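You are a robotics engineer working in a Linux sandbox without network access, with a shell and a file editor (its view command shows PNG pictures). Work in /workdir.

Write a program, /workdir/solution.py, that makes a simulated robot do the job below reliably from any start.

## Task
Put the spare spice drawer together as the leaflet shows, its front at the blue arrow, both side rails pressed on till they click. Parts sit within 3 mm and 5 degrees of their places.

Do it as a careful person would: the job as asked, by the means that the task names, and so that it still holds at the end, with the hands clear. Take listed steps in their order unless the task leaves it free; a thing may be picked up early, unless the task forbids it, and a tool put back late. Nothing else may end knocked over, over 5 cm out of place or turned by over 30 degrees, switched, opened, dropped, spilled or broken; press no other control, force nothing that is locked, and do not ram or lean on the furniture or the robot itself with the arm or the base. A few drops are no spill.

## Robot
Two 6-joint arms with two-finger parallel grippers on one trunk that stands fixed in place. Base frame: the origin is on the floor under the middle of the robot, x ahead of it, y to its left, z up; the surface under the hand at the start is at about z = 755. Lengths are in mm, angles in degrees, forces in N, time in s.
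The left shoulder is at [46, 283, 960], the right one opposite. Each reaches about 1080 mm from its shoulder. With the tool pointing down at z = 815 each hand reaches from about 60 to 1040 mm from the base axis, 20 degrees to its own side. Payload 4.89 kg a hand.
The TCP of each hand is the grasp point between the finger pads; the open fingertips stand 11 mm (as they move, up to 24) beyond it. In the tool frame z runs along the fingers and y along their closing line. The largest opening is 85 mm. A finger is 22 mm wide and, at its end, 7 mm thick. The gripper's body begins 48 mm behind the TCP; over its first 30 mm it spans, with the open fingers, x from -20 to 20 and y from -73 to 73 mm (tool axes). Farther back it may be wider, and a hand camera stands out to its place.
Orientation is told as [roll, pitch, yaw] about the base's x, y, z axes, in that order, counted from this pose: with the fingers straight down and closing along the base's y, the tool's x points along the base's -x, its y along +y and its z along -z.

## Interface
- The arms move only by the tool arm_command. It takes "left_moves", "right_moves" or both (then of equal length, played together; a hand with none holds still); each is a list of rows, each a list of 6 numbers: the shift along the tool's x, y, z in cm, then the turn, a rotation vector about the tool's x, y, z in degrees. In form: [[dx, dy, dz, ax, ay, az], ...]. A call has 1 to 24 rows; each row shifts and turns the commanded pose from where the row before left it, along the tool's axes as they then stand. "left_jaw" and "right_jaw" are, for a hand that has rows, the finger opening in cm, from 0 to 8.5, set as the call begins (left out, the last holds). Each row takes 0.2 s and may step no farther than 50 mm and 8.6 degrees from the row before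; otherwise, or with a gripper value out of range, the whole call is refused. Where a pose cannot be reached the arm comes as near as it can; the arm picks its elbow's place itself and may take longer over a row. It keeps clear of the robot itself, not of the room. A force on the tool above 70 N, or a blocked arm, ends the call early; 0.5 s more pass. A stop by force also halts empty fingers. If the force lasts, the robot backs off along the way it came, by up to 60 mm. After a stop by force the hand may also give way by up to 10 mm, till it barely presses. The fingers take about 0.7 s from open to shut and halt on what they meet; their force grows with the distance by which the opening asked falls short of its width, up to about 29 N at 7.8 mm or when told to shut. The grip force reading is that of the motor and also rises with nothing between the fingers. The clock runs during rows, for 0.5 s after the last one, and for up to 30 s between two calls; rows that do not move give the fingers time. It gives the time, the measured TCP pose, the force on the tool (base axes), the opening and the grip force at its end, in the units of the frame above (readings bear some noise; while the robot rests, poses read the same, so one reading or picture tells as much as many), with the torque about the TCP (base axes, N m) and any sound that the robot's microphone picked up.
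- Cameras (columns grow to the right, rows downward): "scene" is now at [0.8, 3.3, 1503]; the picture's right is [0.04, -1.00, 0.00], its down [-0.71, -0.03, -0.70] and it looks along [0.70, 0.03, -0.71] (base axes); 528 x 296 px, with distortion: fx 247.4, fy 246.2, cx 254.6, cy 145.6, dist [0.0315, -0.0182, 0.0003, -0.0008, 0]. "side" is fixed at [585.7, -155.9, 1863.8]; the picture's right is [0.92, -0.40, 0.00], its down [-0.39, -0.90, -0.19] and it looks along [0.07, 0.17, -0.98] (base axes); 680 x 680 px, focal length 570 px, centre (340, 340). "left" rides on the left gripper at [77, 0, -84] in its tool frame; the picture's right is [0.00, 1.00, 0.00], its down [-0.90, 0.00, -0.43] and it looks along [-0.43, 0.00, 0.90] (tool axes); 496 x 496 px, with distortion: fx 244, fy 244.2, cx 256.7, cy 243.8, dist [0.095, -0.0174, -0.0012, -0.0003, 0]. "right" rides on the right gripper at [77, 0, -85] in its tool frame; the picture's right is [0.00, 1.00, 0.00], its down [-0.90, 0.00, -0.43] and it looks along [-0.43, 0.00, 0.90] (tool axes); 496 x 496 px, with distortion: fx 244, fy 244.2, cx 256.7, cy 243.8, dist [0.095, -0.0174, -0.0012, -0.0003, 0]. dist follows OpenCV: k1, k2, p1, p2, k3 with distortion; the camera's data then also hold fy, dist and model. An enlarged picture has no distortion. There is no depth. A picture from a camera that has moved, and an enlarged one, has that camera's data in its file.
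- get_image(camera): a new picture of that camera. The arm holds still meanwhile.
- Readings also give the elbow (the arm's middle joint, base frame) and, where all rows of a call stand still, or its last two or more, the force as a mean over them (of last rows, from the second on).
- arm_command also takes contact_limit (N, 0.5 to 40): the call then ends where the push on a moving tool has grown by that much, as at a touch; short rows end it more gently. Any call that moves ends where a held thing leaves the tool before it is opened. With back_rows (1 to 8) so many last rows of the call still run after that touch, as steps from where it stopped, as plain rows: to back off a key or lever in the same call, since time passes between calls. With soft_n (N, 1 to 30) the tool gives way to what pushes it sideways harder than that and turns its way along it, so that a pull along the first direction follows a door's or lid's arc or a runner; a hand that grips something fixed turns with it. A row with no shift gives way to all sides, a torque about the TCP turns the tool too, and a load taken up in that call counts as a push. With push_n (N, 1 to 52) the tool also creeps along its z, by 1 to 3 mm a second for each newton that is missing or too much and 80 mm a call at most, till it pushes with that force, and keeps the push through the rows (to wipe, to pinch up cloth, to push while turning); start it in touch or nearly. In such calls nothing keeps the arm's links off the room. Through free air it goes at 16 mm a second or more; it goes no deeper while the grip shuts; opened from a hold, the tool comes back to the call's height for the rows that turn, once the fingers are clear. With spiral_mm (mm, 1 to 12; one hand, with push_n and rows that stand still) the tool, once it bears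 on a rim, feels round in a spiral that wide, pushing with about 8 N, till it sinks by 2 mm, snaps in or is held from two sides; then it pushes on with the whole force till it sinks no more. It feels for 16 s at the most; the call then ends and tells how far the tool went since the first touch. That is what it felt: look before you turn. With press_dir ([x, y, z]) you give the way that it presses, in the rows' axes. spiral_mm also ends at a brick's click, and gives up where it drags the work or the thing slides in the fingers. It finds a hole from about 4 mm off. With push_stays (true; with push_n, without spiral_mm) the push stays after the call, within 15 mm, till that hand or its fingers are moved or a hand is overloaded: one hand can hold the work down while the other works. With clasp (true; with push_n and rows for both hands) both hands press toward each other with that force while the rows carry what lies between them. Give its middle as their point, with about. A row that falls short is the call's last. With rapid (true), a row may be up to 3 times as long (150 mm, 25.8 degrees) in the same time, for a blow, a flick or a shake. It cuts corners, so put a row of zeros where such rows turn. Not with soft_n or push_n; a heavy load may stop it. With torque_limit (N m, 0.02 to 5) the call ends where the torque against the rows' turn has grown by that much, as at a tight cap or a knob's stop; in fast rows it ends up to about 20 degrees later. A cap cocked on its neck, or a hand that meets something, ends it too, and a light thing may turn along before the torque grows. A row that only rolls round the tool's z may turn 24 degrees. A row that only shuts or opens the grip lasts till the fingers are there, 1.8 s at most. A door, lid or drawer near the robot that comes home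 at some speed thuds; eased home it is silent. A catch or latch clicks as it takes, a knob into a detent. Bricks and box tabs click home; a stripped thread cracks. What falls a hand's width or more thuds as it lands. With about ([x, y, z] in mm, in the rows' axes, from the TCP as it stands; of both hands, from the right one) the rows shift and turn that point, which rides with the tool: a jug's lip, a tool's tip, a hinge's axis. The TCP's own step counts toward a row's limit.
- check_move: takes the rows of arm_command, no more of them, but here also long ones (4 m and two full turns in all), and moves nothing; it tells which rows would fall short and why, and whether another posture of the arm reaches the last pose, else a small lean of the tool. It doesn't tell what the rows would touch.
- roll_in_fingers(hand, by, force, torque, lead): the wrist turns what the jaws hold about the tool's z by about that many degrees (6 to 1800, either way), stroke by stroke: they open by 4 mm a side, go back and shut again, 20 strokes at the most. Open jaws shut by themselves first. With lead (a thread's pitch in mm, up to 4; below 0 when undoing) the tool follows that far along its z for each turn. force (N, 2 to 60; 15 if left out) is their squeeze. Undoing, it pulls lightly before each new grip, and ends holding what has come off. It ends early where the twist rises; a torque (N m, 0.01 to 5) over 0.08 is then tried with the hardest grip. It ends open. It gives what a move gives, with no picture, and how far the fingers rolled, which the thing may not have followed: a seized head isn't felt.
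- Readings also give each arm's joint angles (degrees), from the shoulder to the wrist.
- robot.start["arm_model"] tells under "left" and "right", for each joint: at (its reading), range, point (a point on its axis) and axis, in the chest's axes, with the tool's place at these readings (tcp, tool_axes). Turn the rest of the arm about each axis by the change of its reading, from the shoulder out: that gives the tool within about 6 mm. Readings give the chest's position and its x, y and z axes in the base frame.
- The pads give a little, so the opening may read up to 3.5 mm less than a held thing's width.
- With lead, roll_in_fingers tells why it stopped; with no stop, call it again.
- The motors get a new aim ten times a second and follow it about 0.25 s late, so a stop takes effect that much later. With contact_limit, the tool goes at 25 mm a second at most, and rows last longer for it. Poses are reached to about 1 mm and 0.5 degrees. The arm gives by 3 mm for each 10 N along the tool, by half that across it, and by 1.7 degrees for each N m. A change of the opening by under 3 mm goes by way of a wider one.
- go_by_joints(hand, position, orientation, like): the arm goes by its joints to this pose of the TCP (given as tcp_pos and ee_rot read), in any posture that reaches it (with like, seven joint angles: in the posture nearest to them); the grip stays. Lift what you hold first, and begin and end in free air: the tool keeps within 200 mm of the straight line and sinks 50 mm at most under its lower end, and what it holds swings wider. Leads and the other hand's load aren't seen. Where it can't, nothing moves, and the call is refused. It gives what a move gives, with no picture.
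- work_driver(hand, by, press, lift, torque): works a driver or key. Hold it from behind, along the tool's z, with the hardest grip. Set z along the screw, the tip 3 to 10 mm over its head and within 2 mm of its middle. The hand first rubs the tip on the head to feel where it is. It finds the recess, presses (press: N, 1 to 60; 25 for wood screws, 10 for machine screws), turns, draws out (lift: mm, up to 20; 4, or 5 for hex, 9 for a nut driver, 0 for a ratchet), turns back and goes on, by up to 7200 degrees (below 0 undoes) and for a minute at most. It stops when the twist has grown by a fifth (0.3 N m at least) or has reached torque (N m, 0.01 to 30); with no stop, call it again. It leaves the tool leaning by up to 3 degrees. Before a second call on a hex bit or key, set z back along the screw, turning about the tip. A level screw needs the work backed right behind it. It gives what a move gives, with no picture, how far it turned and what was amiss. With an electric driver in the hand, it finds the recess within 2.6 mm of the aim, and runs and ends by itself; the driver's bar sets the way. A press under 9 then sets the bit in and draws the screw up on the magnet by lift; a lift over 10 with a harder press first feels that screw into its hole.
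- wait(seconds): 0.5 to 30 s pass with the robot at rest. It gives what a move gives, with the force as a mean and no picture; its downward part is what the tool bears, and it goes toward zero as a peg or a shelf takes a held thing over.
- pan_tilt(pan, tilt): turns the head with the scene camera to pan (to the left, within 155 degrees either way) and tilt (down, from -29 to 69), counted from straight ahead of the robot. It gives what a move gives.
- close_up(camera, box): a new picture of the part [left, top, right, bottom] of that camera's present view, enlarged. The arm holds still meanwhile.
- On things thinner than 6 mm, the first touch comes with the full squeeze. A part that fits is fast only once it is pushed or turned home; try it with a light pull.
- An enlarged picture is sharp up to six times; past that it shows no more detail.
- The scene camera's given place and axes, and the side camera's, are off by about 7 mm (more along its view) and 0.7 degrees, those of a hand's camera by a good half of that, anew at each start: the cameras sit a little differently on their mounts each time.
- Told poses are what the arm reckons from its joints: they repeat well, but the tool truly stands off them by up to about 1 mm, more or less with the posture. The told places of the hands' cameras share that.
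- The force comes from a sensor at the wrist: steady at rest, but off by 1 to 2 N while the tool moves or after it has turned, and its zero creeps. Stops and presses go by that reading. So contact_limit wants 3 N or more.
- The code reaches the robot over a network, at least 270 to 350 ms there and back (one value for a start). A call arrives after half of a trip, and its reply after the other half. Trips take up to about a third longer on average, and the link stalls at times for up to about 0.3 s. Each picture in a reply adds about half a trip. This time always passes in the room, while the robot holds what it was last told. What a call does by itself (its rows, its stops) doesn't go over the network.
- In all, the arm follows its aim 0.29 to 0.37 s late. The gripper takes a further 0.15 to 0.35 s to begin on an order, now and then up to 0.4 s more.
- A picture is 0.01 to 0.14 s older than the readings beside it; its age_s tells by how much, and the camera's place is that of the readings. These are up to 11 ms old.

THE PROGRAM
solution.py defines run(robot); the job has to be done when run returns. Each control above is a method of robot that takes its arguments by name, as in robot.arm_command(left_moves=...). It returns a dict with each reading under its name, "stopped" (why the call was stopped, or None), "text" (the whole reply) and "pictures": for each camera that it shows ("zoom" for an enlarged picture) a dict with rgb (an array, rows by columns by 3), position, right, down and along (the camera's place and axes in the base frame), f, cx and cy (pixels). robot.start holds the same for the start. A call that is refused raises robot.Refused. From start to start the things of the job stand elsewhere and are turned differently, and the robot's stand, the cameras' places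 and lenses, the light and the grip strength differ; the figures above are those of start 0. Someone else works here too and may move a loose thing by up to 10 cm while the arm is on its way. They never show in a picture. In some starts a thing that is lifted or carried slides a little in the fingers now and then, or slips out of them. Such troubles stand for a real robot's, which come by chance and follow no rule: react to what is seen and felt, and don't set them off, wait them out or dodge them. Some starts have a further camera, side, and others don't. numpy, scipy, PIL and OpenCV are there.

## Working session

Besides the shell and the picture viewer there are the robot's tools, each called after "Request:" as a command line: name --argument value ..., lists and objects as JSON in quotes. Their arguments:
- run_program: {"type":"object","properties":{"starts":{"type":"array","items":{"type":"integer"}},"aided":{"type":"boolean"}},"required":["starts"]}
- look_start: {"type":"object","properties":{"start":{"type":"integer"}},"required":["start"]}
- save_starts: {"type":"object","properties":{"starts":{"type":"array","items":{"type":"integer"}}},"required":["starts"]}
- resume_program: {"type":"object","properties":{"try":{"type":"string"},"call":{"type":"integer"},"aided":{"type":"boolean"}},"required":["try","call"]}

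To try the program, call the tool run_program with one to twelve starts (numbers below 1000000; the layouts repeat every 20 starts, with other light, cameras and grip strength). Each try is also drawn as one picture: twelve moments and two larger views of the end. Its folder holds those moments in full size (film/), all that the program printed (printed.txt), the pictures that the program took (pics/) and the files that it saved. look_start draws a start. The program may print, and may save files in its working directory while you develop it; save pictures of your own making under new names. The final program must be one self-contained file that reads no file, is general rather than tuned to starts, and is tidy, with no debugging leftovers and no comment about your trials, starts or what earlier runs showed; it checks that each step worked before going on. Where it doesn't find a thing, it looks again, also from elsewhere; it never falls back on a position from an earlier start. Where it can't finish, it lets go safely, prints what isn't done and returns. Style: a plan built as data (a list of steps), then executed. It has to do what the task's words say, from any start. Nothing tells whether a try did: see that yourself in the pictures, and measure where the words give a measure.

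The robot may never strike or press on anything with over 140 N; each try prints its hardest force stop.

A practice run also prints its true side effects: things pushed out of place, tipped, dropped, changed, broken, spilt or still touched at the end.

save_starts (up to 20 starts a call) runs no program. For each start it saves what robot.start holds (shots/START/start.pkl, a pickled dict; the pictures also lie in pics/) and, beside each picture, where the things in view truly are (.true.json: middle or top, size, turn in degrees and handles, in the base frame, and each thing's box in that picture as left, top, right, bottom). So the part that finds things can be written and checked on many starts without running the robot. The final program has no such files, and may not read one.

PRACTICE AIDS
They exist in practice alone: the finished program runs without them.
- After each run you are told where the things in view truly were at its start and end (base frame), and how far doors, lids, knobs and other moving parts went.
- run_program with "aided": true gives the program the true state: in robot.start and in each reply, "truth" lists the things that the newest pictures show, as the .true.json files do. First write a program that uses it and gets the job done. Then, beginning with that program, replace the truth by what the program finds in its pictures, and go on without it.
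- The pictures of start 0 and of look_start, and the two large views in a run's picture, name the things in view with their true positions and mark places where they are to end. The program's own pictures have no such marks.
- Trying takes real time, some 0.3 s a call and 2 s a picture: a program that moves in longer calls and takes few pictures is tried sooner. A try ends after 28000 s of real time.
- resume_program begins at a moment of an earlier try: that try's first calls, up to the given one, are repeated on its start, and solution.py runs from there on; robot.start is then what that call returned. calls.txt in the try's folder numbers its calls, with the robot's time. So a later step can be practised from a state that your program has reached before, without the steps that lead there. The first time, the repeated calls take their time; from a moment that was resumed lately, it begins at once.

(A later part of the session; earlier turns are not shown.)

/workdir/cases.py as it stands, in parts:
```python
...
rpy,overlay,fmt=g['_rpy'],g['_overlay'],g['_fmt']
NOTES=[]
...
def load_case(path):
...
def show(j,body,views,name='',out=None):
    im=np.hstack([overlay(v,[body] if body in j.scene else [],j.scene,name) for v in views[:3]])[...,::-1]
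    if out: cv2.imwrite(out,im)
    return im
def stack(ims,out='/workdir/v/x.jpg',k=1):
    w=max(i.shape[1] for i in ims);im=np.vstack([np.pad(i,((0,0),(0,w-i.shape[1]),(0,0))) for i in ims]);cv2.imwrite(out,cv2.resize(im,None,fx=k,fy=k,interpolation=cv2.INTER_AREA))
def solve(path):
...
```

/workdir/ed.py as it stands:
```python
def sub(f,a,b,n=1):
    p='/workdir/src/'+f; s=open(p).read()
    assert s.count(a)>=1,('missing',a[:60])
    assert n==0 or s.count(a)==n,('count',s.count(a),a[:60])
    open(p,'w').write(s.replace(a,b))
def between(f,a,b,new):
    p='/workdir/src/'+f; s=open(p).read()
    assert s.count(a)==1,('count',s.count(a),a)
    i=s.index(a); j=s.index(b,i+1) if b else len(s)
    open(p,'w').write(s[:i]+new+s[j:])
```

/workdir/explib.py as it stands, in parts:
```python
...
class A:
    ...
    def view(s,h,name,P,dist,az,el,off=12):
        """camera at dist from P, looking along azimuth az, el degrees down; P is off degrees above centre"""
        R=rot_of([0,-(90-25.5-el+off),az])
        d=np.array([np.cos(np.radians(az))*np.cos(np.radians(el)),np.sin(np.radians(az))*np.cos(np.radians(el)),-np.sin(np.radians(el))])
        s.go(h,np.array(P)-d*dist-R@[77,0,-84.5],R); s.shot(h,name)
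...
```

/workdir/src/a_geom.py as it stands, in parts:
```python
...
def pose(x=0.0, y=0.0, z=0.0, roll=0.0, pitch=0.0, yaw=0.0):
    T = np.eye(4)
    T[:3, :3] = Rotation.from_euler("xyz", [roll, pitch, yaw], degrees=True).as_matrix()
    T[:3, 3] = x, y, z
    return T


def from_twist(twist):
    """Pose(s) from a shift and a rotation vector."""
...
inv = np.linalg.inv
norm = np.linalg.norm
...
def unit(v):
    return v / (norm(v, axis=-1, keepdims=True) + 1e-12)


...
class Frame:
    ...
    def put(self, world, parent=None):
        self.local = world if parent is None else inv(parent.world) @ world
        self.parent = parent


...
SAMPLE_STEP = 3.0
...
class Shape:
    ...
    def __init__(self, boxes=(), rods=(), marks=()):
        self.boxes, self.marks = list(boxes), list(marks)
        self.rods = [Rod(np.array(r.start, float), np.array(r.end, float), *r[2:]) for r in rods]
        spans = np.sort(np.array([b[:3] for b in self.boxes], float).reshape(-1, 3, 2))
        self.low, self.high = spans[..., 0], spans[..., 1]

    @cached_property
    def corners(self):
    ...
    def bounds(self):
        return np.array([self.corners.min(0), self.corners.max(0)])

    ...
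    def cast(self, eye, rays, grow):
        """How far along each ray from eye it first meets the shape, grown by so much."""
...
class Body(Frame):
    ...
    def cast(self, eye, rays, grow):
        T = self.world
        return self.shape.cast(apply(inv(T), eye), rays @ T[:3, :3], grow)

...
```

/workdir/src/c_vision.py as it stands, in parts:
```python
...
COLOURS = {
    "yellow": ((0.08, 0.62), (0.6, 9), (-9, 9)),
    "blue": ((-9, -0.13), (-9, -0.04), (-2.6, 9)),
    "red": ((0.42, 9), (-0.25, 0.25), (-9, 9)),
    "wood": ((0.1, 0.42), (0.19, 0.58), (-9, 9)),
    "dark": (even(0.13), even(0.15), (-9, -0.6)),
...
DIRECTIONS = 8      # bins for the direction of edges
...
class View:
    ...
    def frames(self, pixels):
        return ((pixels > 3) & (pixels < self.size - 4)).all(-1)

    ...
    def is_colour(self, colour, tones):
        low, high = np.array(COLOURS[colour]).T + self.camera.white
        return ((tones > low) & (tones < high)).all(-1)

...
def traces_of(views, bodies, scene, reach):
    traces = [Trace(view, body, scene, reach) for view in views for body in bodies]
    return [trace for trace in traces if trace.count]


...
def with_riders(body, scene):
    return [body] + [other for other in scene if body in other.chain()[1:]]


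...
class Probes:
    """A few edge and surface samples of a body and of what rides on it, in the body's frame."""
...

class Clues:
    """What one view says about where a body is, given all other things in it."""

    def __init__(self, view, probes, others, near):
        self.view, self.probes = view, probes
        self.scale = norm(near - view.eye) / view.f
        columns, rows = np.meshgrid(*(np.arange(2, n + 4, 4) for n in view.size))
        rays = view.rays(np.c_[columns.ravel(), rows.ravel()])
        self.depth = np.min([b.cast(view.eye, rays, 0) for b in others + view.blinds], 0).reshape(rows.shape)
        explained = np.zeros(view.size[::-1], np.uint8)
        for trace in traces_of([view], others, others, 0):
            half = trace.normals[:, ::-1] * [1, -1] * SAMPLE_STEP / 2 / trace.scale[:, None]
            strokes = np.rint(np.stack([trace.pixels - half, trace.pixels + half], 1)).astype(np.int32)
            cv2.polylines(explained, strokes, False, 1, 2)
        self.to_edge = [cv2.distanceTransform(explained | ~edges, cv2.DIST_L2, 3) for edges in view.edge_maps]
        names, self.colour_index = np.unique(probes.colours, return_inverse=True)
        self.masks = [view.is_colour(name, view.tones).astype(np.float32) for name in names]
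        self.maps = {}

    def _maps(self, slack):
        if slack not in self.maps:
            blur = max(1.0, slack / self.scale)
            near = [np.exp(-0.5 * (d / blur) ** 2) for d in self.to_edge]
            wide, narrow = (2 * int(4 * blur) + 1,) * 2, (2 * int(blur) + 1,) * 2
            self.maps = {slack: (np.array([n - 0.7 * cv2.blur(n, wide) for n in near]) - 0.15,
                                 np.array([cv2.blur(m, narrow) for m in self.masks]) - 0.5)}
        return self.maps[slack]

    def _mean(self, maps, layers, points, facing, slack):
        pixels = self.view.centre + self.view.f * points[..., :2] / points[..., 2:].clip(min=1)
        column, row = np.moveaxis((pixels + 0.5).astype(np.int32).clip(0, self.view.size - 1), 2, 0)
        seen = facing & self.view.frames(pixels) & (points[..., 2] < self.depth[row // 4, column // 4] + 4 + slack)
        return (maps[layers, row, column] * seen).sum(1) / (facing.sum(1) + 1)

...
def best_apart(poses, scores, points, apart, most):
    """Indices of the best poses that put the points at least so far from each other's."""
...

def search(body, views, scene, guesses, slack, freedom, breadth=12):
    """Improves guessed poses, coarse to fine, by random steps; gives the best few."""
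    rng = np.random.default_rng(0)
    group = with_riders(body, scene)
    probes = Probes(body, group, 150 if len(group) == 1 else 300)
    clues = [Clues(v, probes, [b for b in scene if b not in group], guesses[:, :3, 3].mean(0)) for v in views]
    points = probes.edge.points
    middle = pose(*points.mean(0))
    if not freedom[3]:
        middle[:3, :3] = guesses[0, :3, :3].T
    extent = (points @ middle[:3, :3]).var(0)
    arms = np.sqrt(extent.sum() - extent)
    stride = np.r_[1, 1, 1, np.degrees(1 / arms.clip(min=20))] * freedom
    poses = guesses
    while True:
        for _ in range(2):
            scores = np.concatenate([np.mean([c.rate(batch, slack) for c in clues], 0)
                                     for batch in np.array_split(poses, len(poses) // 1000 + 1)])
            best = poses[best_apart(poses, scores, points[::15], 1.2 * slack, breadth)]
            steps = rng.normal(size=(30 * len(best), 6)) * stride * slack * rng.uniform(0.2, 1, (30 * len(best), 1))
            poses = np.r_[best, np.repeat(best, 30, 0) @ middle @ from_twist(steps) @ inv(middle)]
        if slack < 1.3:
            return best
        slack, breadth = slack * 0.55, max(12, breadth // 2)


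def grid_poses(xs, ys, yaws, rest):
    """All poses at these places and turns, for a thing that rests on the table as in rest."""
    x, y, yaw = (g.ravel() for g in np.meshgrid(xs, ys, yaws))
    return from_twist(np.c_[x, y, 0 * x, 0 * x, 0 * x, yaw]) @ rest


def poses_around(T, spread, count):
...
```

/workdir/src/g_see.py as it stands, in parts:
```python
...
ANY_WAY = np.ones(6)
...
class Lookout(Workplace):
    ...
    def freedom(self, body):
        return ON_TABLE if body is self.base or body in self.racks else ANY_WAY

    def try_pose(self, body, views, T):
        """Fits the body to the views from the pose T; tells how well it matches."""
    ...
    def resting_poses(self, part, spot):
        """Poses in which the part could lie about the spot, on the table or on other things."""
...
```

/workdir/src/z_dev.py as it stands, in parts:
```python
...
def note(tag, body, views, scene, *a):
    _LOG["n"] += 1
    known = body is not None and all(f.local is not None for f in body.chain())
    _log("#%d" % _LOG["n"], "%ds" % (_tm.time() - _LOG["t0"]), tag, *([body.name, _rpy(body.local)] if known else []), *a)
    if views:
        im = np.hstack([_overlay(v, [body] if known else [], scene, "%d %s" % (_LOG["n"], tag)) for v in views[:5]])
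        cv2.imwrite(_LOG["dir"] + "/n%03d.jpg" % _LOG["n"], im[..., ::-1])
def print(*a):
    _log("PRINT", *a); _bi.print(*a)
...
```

```bash
cd /workdir && cp -r src old/src_012 && cat ed.py && python3 - <<'E'
from ed import *
f='src/c_vision.py'
between(f,'class Clues:','    def _maps(self, slack):','''class Clues:
    """What one view says about where a body is; what the other things in it account for says nothing."""

    def __init__(self, view, probes, others, near):
        self.view, self.probes = view, probes
        self.scale = norm(near - view.eye) / view.f
        columns, rows = np.meshgrid(*(np.arange(2, n + 4, 4) for n in view.size))
        rays = view.rays(np.c_[columns.ravel(), rows.ravel()])
        depths = [body.cast(view.eye, rays, 0).reshape(rows.shape) for body in others + view.blinds]
        self.depth = np.min(depths, 0)
        known_edges = np.zeros(view.size[::-1], np.uint8)
        for trace in traces_of([view], others, others, 0):
            half = trace.normals[:, ::-1] * [1, -1] * SAMPLE_STEP / 2 / trace.scale[:, None]
            strokes = np.rint(np.stack([trace.pixels - half, trace.pixels + half], 1)).astype(np.int32)
            cv2.polylines(known_edges, strokes, False, 1, 2)
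        self.to_edge = [cv2.distanceTransform(known_edges | ~edges, cv2.DIST_L2, 3) for edges in view.edge_maps]
        masks = {name: view.is_colour(name, view.tones) for name in COLOURS}
        known_colour, cells = masks["metal"], tuple(np.indices(view.size[::-1]) // 4)
        for body, depth in zip(others, depths):
            in_front = (np.isfinite(depth) & (depth == self.depth))[cells]
            known_colour = np.where(in_front, np.any([masks[name] for name in body.shape.colours], 0), known_colour)
        names, self.colour_index = np.unique(probes.colours, return_inverse=True)
        self.masks = [np.float32(masks[name] * (1 - 0.5 * known_colour)) for name in names]
        self.maps = {}

''')
between(f,'def search(body','def grid_poses','''def search(body, views, scene, guesses, slack, freedom, breadth=12):
    """Improves the best guessed poses, coarse to fine, by random steps; gives the best few."""
    rng = np.random.default_rng(0)
    group = with_riders(body, scene)
    probes = Probes(body, group, 150 if len(group) == 1 else 300)
    clues = [Clues(v, probes, [b for b in scene if b not in group], guesses[:, :3, 3].mean(0)) for v in views]
    points = probes.edge.points
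    middle = pose(*points.mean(0))
    if not freedom[3]:
        middle[:3, :3] = guesses[0, :3, :3].T
    extent = (points @ middle[:3, :3]).var(0)
    arms = np.sqrt(extent.sum() - extent)
    strides = np.outer(np.r_[0, np.linspace(0.2, 1, 24)], np.r_[1, 1, 1, np.degrees(1 / arms.clip(min=20))] * freedom)

    def rate(poses):
        return np.concatenate([np.mean([c.rate(batch, slack) for c in clues], 0)
                               for batch in np.array_split(poses, len(poses) // 1000 + 1)])

    poses = guesses
    while True:
        poses = poses[best_apart(poses, rate(poses), points[::15], 1.5 * slack, breadth)]
        note("level", None, [], [], poses, slack)
        if slack < 0.7:
            return poses
        for _ in range(3):
            steps = from_twist((rng.normal(size=(len(poses), *strides.shape)) * strides * slack).reshape(-1, 6))
            broods = np.repeat(poses @ middle, len(strides), 0) @ steps @ inv(middle)
            poses = broods[rate(broods).reshape(len(poses), -1).argmax(1) + len(strides) * np.arange(len(poses))]
        slack, breadth = slack * 0.55, max(12, breadth // 3)


''')
sub('src/a_geom.py','''        self.low, self.high = spans[..., 0], spans[..., 1]
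''','''        self.low, self.high = spans[..., 0], spans[..., 1]
        self.colours = {piece.colour for piece in self.boxes + self.rods}
''')
E
cat > t2.py <<'E'
from cases import *
TR={'s4':[632,-371,789],'s9':[664,-317,787],'s19':[636,399,775],'s5':[737,179,796]}
for p in sys.argv[2:]:
    c,j,body,views=load_case(p);NOTES.clear();t=time.time()
    G=j.resting_poses(body,c['spot']);t1=time.time()-t
    body.put(G[0]);P=search(body,views,j.scene,G,8,ANY_WAY,int(sys.argv[1]))
    tr=TR[os.path.basename(p).split('_')[0]];out=[]
    for tag,_,a in NOTES:
        d=norm((a[0]@np.r_[body.shape.bounds.mean(0),1])[:,:3]-tr,axis=1);k=np.where(d<4+1.3*a[1])[0]
        out.append('%s/%d'%(k[0] if len(k) else '-',len(d)))
    print(p,np.round(c['spot']),len(views),*out,'%.0f+%.0fs'%(t1,time.time()-t-t1),[fmt(j.try_pose(body,views,T)) for T in P[:3]],flush=True)
E
(python3 t2.py 500 cs/s4_024_d* cs/s4_026_d* cs/s4_028_d* cs/s5_031_d* cs/s19_035_d* & python3 t2.py 500 cs/s9_024_d* cs/s9_026_d* cs/s9_028_d* cs/s19_031_d* cs/s19_033_d* ; wait)
```

```text
def sub(f,a,b,n=1):
    p='/workdir/src/'+f; s=open(p).read()
    assert s.count(a)>=1,('missing',a[:60])
    assert n==0 or s.count(a)==n,('count',s.count(a),a[:60])
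    open(p,'w').write(s.replace(a,b))
def between(f,a,b,new):
    p='/workdir/src/'+f; s=open(p).read()
    assert s.count(a)==1,('count',s.count(a),a)
    i=s.index(a); j=s.index(b,i+1) if b else len(s)
    open(p,'w').write(s[:i]+new+s[j:])
cs/s9_024_discover.pkl [ 710. -305.  779.] 3 2+30s ['M(0.21 0.11)', 'M(0.19 0.07)', 'M(0.22 0.10)']
cs/s4_024_discover.pkl [ 696. -350.  779.] 3 1+31s ['M(0.00 0.00)', 'M(0.00 0.00)', 'M(0.00 0.00)']
cs/s9_026_discover.pkl [ 645. -301.  780.] 3 1+28s ['M(0.16 0.05)', 'M(0.13 0.07)', 'M(0.12 0.05)']
cs/s4_026_discover.pkl [ 631. -357.  780.] 3 1+28s ['M(0.00 0.00)', 'M(0.00 0.00)', 'M(0.00 0.00)']
cs/s9_028_discover.pkl [ 645. -301.  780.] 3 2+28s ['M(0.24 0.02)', 'M(0.28 0.03)', 'M(0.28 0.03)']
cs/s4_028_discover.pkl [ 631. -357.  780.] 3 1+28s ['M(0.00 0.00)', 'M(0.00 0.00)', 'M(0.00 0.00)']
cs/s19_031_discover.pkl [657. 404. 780.] 3 3+27s ['M(0.00 0.00)', 'M(0.00 0.00)', 'M(0.00 0.00)']
cs/s5_031_discover.pkl [760. 104. 781.] 3 3+26s ['M(0.81 0.69)', 'M(0.46 0.32)', 'M(0.80 0.68)']
cs/s19_033_discover.pkl [657. 404. 780.] 3 3+28s ['M(0.45 0.00)', 'M(0.46 0.01)', 'M(0.45 0.00)']
cs/s19_035_discover.pkl [570 390 775] 3 3+28s ['M(0.00 0.00)', 'M(0.00 0.00)', 'M(0.00 0.00)']Traceback (most recent call last):
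  File "<stdin>", line 3, in <module>
  File "/workdir/ed.py", line 7, in between
    p='/workdir/src/'+f; s=open(p).read()
                           ~~~~^^^
FileNotFoundError: [Errno 2] No such file or directory: '/workdir/src/src/c_vision.py'
```

```bash
cd /workdir && python3 - <<'E'
from ed import *
f='c_vision.py'
between(f,'class Clues:','    def _maps(self, slack):','''class Clues:
    """What one view says about where a body is; what the other things in it account for says nothing."""

    def __init__(self, view, probes, others, near):
        self.view, self.probes = view, probes
        self.scale = norm(near - view.eye) / view.f
        columns, rows = np.meshgrid(*(np.arange(2, n + 4, 4) for n in view.size))
        rays = view.rays(np.c_[columns.ravel(), rows.ravel()])
        depths = [body.cast(view.eye, rays, 0).reshape(rows.shape) for body in others + view.blinds]
        self.depth = np.min(depths, 0)
        known_edges = np.zeros(view.size[::-1], np.uint8)
        for trace in traces_of([view], others, others, 0):
            half = trace.normals[:, ::-1] * [1, -1] * SAMPLE_STEP / 2 / trace.scale[:, None]
            strokes = np.rint(np.stack([trace.pixels - half, trace.pixels + half], 1)).astype(np.int32)
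            cv2.polylines(known_edges, strokes, False, 1, 2)
        self.to_edge = [cv2.distanceTransform(known_edges | ~edges, cv2.DIST_L2, 3) for edges in view.edge_maps]
        masks = {name: view.is_colour(name, view.tones) for name in COLOURS}
        known_colour, cells = masks["metal"], tuple(np.indices(view.size[::-1]) // 4)
        for body, depth in zip(others, depths):
            in_front = (np.isfinite(depth) & (depth == self.depth))[cells]
            known_colour = np.where(in_front, np.any([masks[name] for name in body.shape.colours], 0), known_colour)
        names, self.colour_index = np.unique(probes.colours, return_inverse=True)
        self.masks = [np.float32(masks[name] * (1 - 0.5 * known_colour)) for name in names]
        self.maps = {}

''')
between(f,'def search(body','def grid_poses','''def search(body, views, scene, guesses, slack, freedom, breadth=12):
    """Improves the best guessed poses, coarse to fine, by random steps; gives the best few."""
    rng = np.random.default_rng(0)
    group = with_riders(body, scene)
    probes = Probes(body, group, 150 if len(group) == 1 else 300)
    clues = [Clues(v, probes, [b for b in scene if b not in group], guesses[:, :3, 3].mean(0)) for v in views]
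    points = probes.edge.points
    middle = pose(*points.mean(0))
    if not freedom[3]:
        middle[:3, :3] = guesses[0, :3, :3].T
    extent = (points @ middle[:3, :3]).var(0)
    arms = np.sqrt(extent.sum() - extent)
    strides = np.outer(np.r_[0, np.linspace(0.2, 1, 24)], np.r_[1, 1, 1, np.degrees(1 / arms.clip(min=20))] * freedom)

    def rate(poses):
        return np.concatenate([np.mean([c.rate(batch, slack) for c in clues], 0)
                               for batch in np.array_split(poses, len(poses) // 1000 + 1)])

    poses = guesses
    while True:
        poses = poses[best_apart(poses, rate(poses), points[::15], 1.5 * slack, breadth)]
        note("level", None, [], [], poses, slack)
        if slack < 0.7:
            return poses
        for _ in range(3):
            steps = from_twist((rng.normal(size=(len(poses), *strides.shape)) * strides * slack).reshape(-1, 6))
            broods = np.repeat(poses @ middle, len(strides), 0) @ steps @ inv(middle)
            poses = broods[rate(broods).reshape(len(poses), -1).argmax(1) + len(strides) * np.arange(len(poses))]
        slack, breadth = slack * 0.55, max(12, breadth // 3)


''')
sub('a_geom.py','''        self.low, self.high = spans[..., 0], spans[..., 1]
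''','''        self.low, self.high = spans[..., 0], spans[..., 1]
        self.colours = {piece.colour for piece in self.boxes + self.rods}
''')
E
(python3 t2.py 500 cs/s4_024_d* cs/s4_026_d* cs/s4_028_d* cs/s5_031_d* cs/s19_035_d* & python3 t2.py 500 cs/s9_024_d* cs/s9_026_d* cs/s9_028_d* cs/s19_031_d* cs/s19_033_d* ; wait)
```

```text
cs/s4_024_discover.pkl [ 696. -350.  779.] 3 0/500 0/166 0/55 0/18 2/12 1/12 1+29s ['M(0.48 0.30)', 'M(0.63 0.48)', 'M(0.42 0.16)']
cs/s9_024_discover.pkl [ 710. -305.  779.] 3 0/500 0/166 0/55 0/18 0/12 0/12 1+30s ['M(0.58 0.42)', 'M(0.57 0.38)', 'M(0.43 0.26)']
cs/s4_026_discover.pkl [ 631. -357.  780.] 3 0/500 0/166 0/55 0/18 0/12 0/12 2+25s ['M(0.65 0.44)', 'M(0.64 0.32)', 'M(0.74 0.62)']
cs/s9_026_discover.pkl [ 645. -301.  780.] 3 0/500 0/166 0/55 0/18 0/12 0/12 2+25s ['M(0.71 0.62)', 'M(0.71 0.62)', 'M(0.64 0.19)']
cs/s4_028_discover.pkl [ 631. -357.  780.] 3 0/500 0/166 0/55 0/18 0/12 0/12 1+25s ['M(0.67 0.57)', 'M(0.66 0.58)', 'M(0.67 0.56)']
cs/s9_028_discover.pkl [ 645. -301.  780.] 3 0/500 0/166 0/55 0/18 0/12 0/12 1+25s ['M(0.60 0.40)', 'M(0.60 0.27)', 'M(0.55 0.21)']
cs/s5_031_discover.pkl [760. 104. 781.] 3 0/500 0/166 0/55 0/18 0/12 0/12 3+24s ['M(0.80 0.68)', 'M(0.80 0.71)', 'M(0.46 0.32)']
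cs/s19_031_discover.pkl [657. 404. 780.] 3 0/500 2/166 11/55 -/18 -/12 -/12 3+24s ['M(0.49 0.15)', 'M(0.35 0.13)', 'M(0.27 0.08)']
cs/s19_035_discover.pkl [570 390 775] 3 0/500 8/166 21/55 -/18 -/12 -/12 3+25s ['M(0.48 0.18)', 'M(0.47 0.17)', 'M(0.36 0.10)']
cs/s19_033_discover.pkl [657. 404. 780.] 3 0/500 0/166 0/55 2/18 1/12 2/12 3+25s ['M(0.49 0.37)', 'M(0.40 0.09)', 'M(0.35 0.12)']
```

```bash
cd /workdir && cat > t3.py <<'E'
from cases import *
ims=[]
for p in sys.argv[1:]:
    j,b,v=solve(p);ims.append(show(j,b,v,p[-22:]))
stack(ims)
E
python3 t3.py cs/s19_031_d* cs/s19_033_d* cs/s4_024_d*
```

```text
Traceback (most recent call last):
  File "/workdir/t3.py", line 4, in <module>
    j,b,v=solve(p);ims.append(show(j,b,v,p[-22:]))
          ~~~~~^^^
  File "/workdir/cases.py", line 37, in solve
    tag,T,a=NOTES[0];ms=[m for m in a if isinstance(m,Match)];k=int(np.argmax([m.share+m.weakest/3 for m in ms]))
                                                                    ~~~~~~~~~^^^^^^^^^^^^^^^^^^^^^^^^^^^^^^^^^^^
ValueError: attempt to get argmax of an empty sequence
```

View /workdir/v/x.jpg

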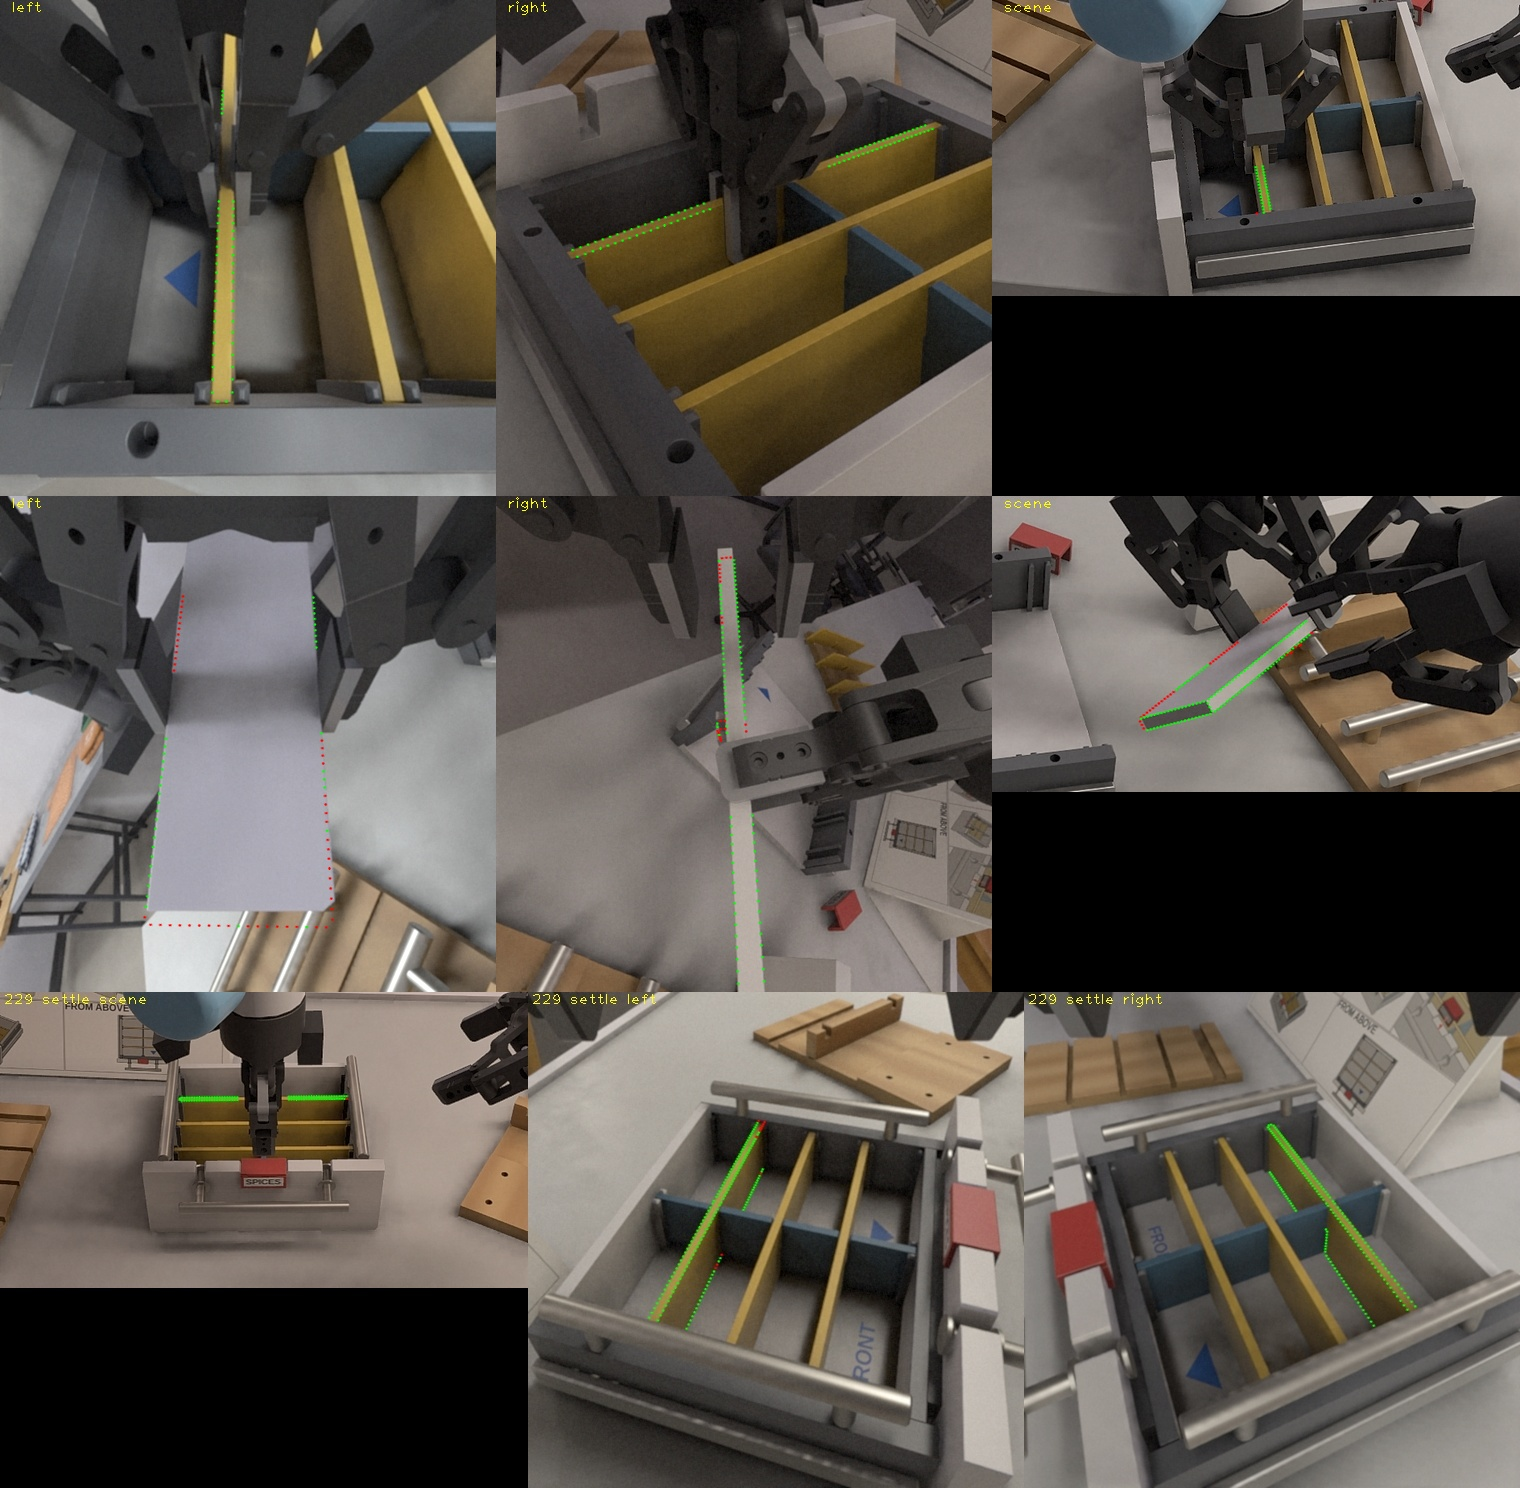

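```bash
cd /workdir && sed -i "s/tag,T,a=NOTES\[0\];/tag,T,a=[n for n in NOTES if n[0]=='settle'][0];/" cases.py && python3 t3.py cs/s19_031_d* cs/s19_033_d* cs/s4_024_d*
```

```text
cs/s19_031_discover back panel 3 no  37s [663 404 779  -1 -71  10] M(0.48 0.13) #8
cs/s19_033_discover back panel 3 OK  26s [ 664  406  782  178  -76 -168] M(0.47 0.22) #10
cs/s4_024_discover right side r 3 OK  23s [ 632 -372  801    0    0  172] M(0.71 0.61) #8
```

View /workdir/v/x.jpg

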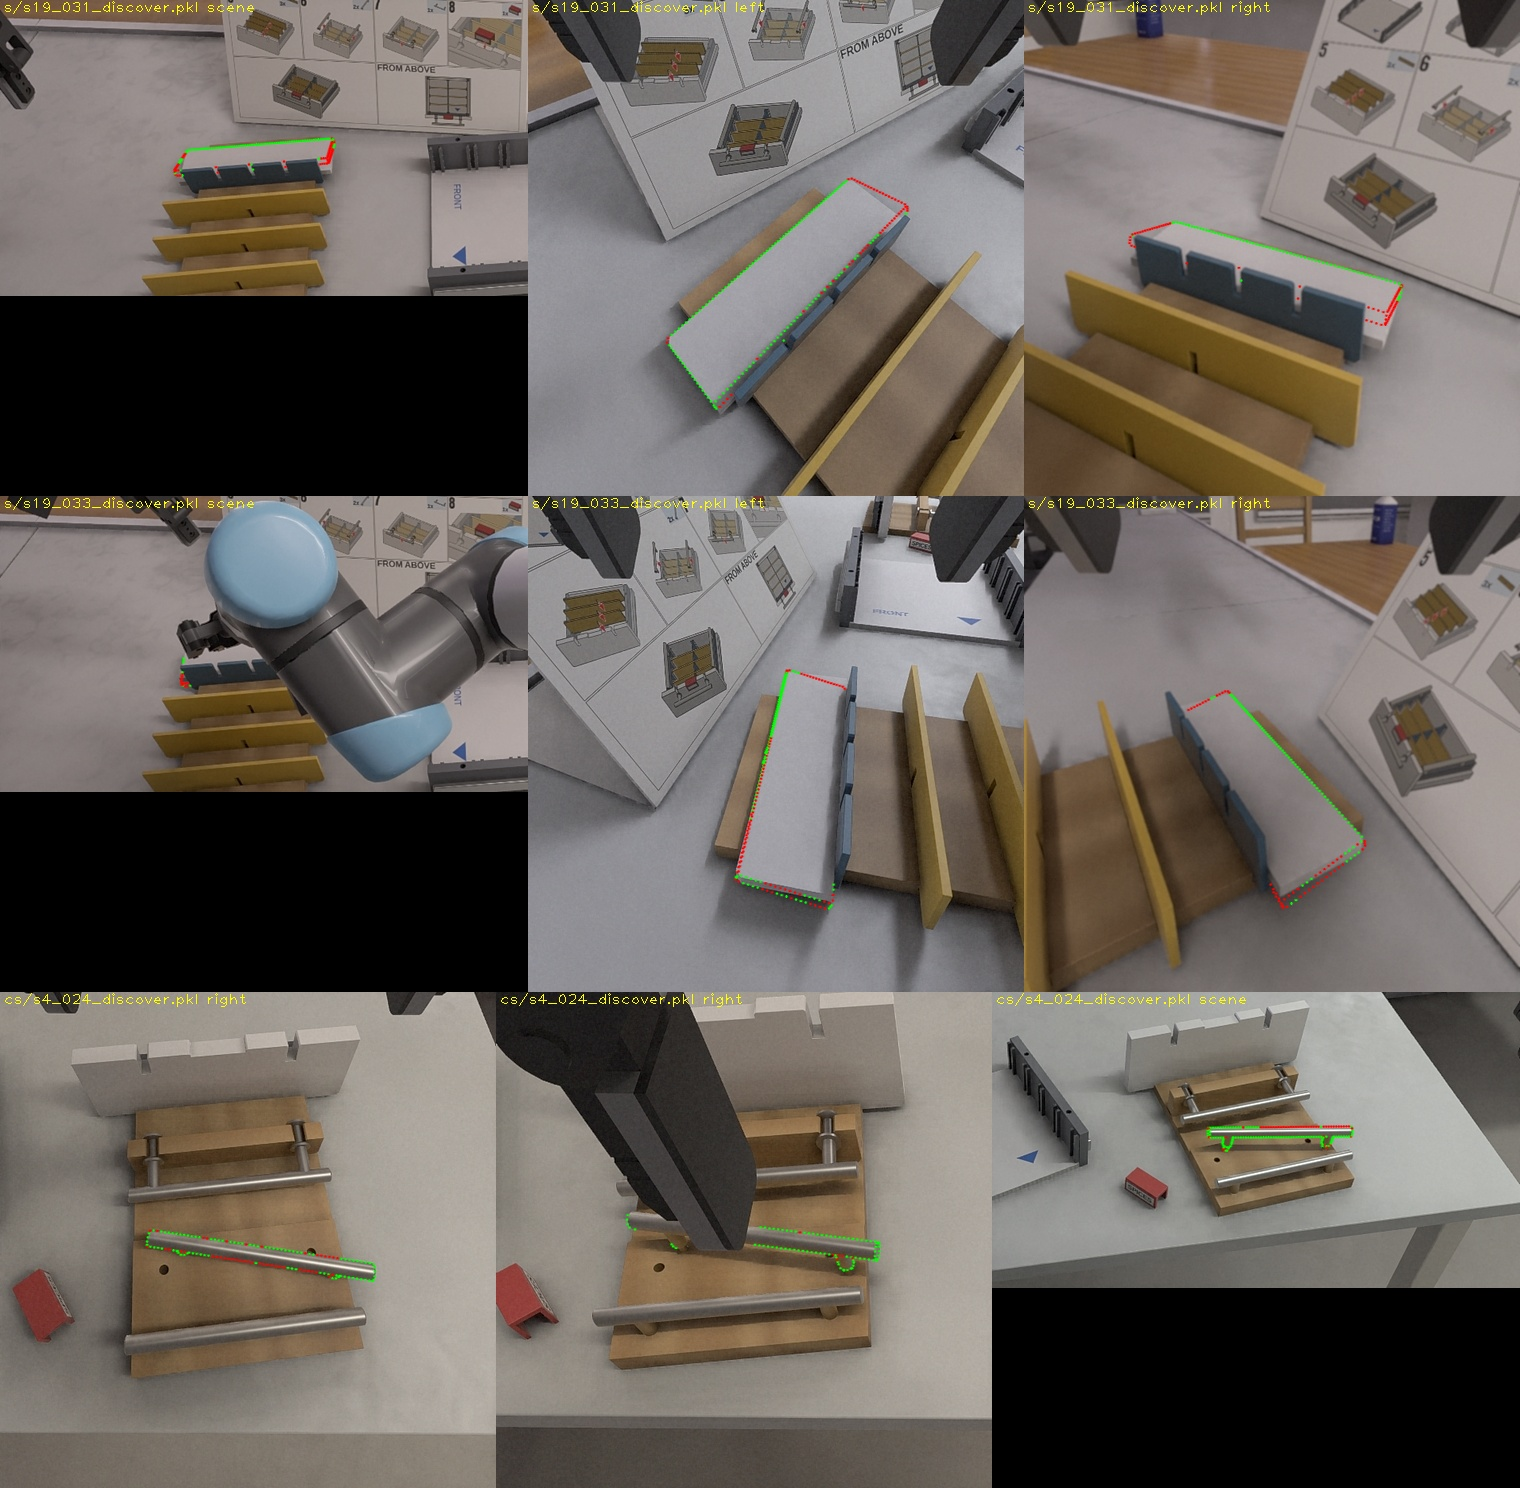

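```bash
cd /workdir && python3 - <<'E'
from ed import *
f='c_vision.py'
between(f,'    def _mean(self','def best_apart','''    def _mean(self, maps, layers, points, weights, slack):
        pixels = self.view.centre + self.view.f * points[..., :2] / points[..., 2:].clip(min=1)
        column, row = np.moveaxis((pixels + 0.5).astype(np.int32).clip(0, self.view.size - 1), 2, 0)
        seen = self.view.frames(pixels) & (points[..., 2] < self.depth[row // 4, column // 4] + 4 + slack)
        return (maps[layers, row, column] * seen * weights).sum(1) / (weights.sum(1) + 1)

    def rate(self, poses, slack):
        """How well the body's edges and colours would agree with the picture at these poses."""
        edge_maps, colour_maps = self._maps(slack)
        probes, edge = self.probes, self.probes.edge
        T = inv(self.view.world) @ poses
        turn, shift = T[:, :3, :3].transpose(0, 2, 1), T[:, None, :3, 3]
        eye = -(shift @ T[:, :3, :3])[:, 0]

        def facing(points, normals):
            return (eye @ normals.T - (points * normals).sum(1)) / norm(eye, axis=1)[:, None]

        points = edge.points @ turn + shift
        across = unit(np.cross(points, edge.tangents @ turn))
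        direction = np.rint(np.arctan2(across[..., 1], across[..., 0]) / np.pi * DIRECTIONS).astype(int) % DIRECTIONS
        a, b = (facing(edge.points, edge.normals[:, side]) for side in (0, 1))
        weights = np.where(a * b <= 0, 1, (2 * np.minimum(a, b) - 0.3).clip(0, 1))
        return (self._mean(edge_maps, direction, points + across * edge.radii[:, None], weights, slack)
                + 0.7 * self._mean(colour_maps, self.colour_index, probes.points @ turn + shift,
                                   facing(probes.points, probes.normals) >= 0, slack))


''')
E
cat > t4.py <<'E'
from cases import *
ims=[]
for p in sys.argv[1:]:
    c,j,b,v=load_case(p)
    T=pose(636,399,777.5,yaw=9)@pose(pitch=-90)@pose(0,0,-29)
    b.put(T);print(fmt(j.try_pose(b,v,T)),rpy(b.world),b.middle);ims.append(show(j,b,v))
stack(ims)
E
python3 t4.py cs/s19_031_d* cs/s19_033_d*;(python3 t2.py 500 cs/s4_024_d* cs/s5_031_d* cs/s19_035_d* & python3 t2.py 500 cs/s9_024_d* cs/s19_031_d* cs/s19_033_d* ; wait)
```

```text
M(0.81 0.74) [664.47 404.77 778.58 -16.56 -89.8   25.94] [635.85 400.04 776.18]
M(0.80 0.69) [ 664.72  405.03  778.55  173.66  -89.63 -164.12] [636.14 400.23 775.87]
cs/s9_024_discover.pkl [ 710. -305.  779.] 3 0/500 0/166 0/55 0/18 1/12 1/12 2+33s ['M(0.49 0.32)', 'M(0.57 0.35)', 'M(0.67 0.58)']
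cs/s4_024_discover.pkl [ 696. -350.  779.] 3 0/500 0/166 0/55 1/18 0/12 0/12 2+33s ['M(0.58 0.29)', 'M(0.45 0.27)', 'M(0.58 0.41)']
cs/s5_031_discover.pkl [760. 104. 781.] 3 0/500 0/166 0/55 0/18 1/12 1/12 3+27s ['M(0.46 0.32)', 'M(0.80 0.71)', 'M(0.80 0.67)']
cs/s19_031_discover.pkl [657. 404. 780.] 3 0/500 9/166 -/55 -/18 -/12 -/12 3+28s ['M(0.22 0.04)', 'M(0.18 0.03)', 'M(0.17 0.02)']
cs/s19_035_discover.pkl [570 390 775] 3 0/500 15/166 -/55 -/18 -/12 -/12 3+28s ['M(0.48 0.19)', 'M(0.47 0.19)', 'M(0.34 0.08)']
cs/s19_033_discover.pkl [657. 404. 780.] 3 0/500 0/166 0/55 1/18 5/12 8/12 3+28s ['M(0.33 0.14)', 'M(0.34 0.14)', 'M(0.34 0.16)']
```

View /workdir/v/x.jpg

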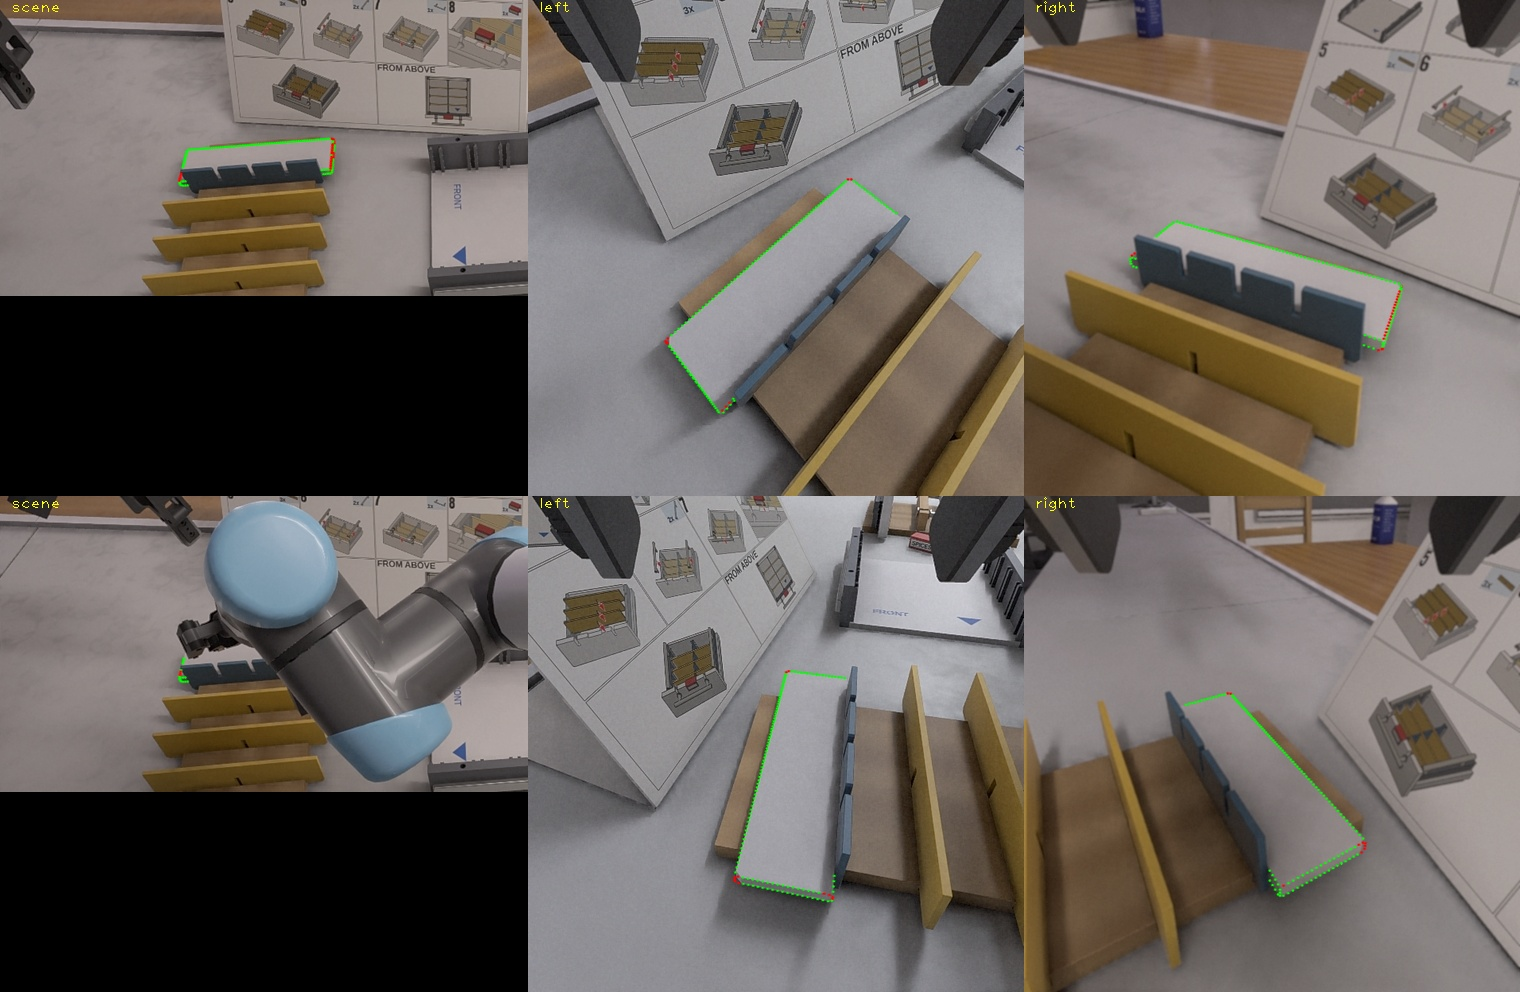

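```bash
cd /workdir && cat > t4.py <<'E'
from cases import *
ims=[]
for p in sys.argv[1:]:
    c,j,b,v=load_case(p)
    T=pose(636,399,777.5,yaw=9)@pose(pitch=-90)@pose(0,0,-29)
    b.put(T);j.try_pose(b,v,T);T=b.world
    NOTES.clear();G=j.resting_poses(b,c['spot']);P=search(b,v,j.scene,G,8,ANY_WAY,300)
    pr=Probes(b,[b],150);cl=[Clues(x,pr,[t for t in j.scene if t is not b],T[:3,3]) for x in v]
    for _,_,(poses,slack) in NOTES:
        r=np.array([k.rate(np.array([T,poses[0]]),slack) for k in cl])
        print('%.1f'%slack,'true',r[:,0],'best',r[:,1],rpy(poses[0]).round())
    b.put(P[0]);ims.append(show(j,b,v));ims.append(show(j,j.leaflet,v))
    ims.append(np.hstack([np.pad(np.dstack([k.masks[0]*255]*2+[np.min(k.to_edge,0)<.5])*[1,1,255],((0,496-len(k.masks[0])),(0,0),(0,0)))[::(1 if i==0 else -1),::(1 if i==0 else -1)] for i,k in enumerate(cl)]).astype(np.uint8))
stack(ims)
E
python3 t4.py cs/s19_031_d*
```

```text
8.0 true [0.21 0.43 0.16] best [0.29 0.48 0.24] [614. 399. 772. -10.  90.   0.]
4.4 true [0.16 0.45 0.16] best [0.47 0.33 0.42] [ 608.  388.  807.  176.   63. -171.]
2.4 true [0.2  0.44 0.18] best [0.46 0.36 0.41] [ 609.  391.  805.  178.   65. -172.]
1.3 true [0.22 0.43 0.25] best [0.38 0.32 0.37] [ 608.  392.  806. -179.   66. -170.]
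0.7 true [0.23 0.44 0.26] best [0.35 0.33 0.38] [ 613.  392.  808.  179.   61. -171.]
0.4 true [0.23 0.44 0.26] best [0.36 0.34 0.37] [ 613.  391.  807.  179.   61. -171.]<sys>:0: UserWarning: Gimbal lock detected. Setting third angle to zero since it is not possible to uniquely determine all angles.
```

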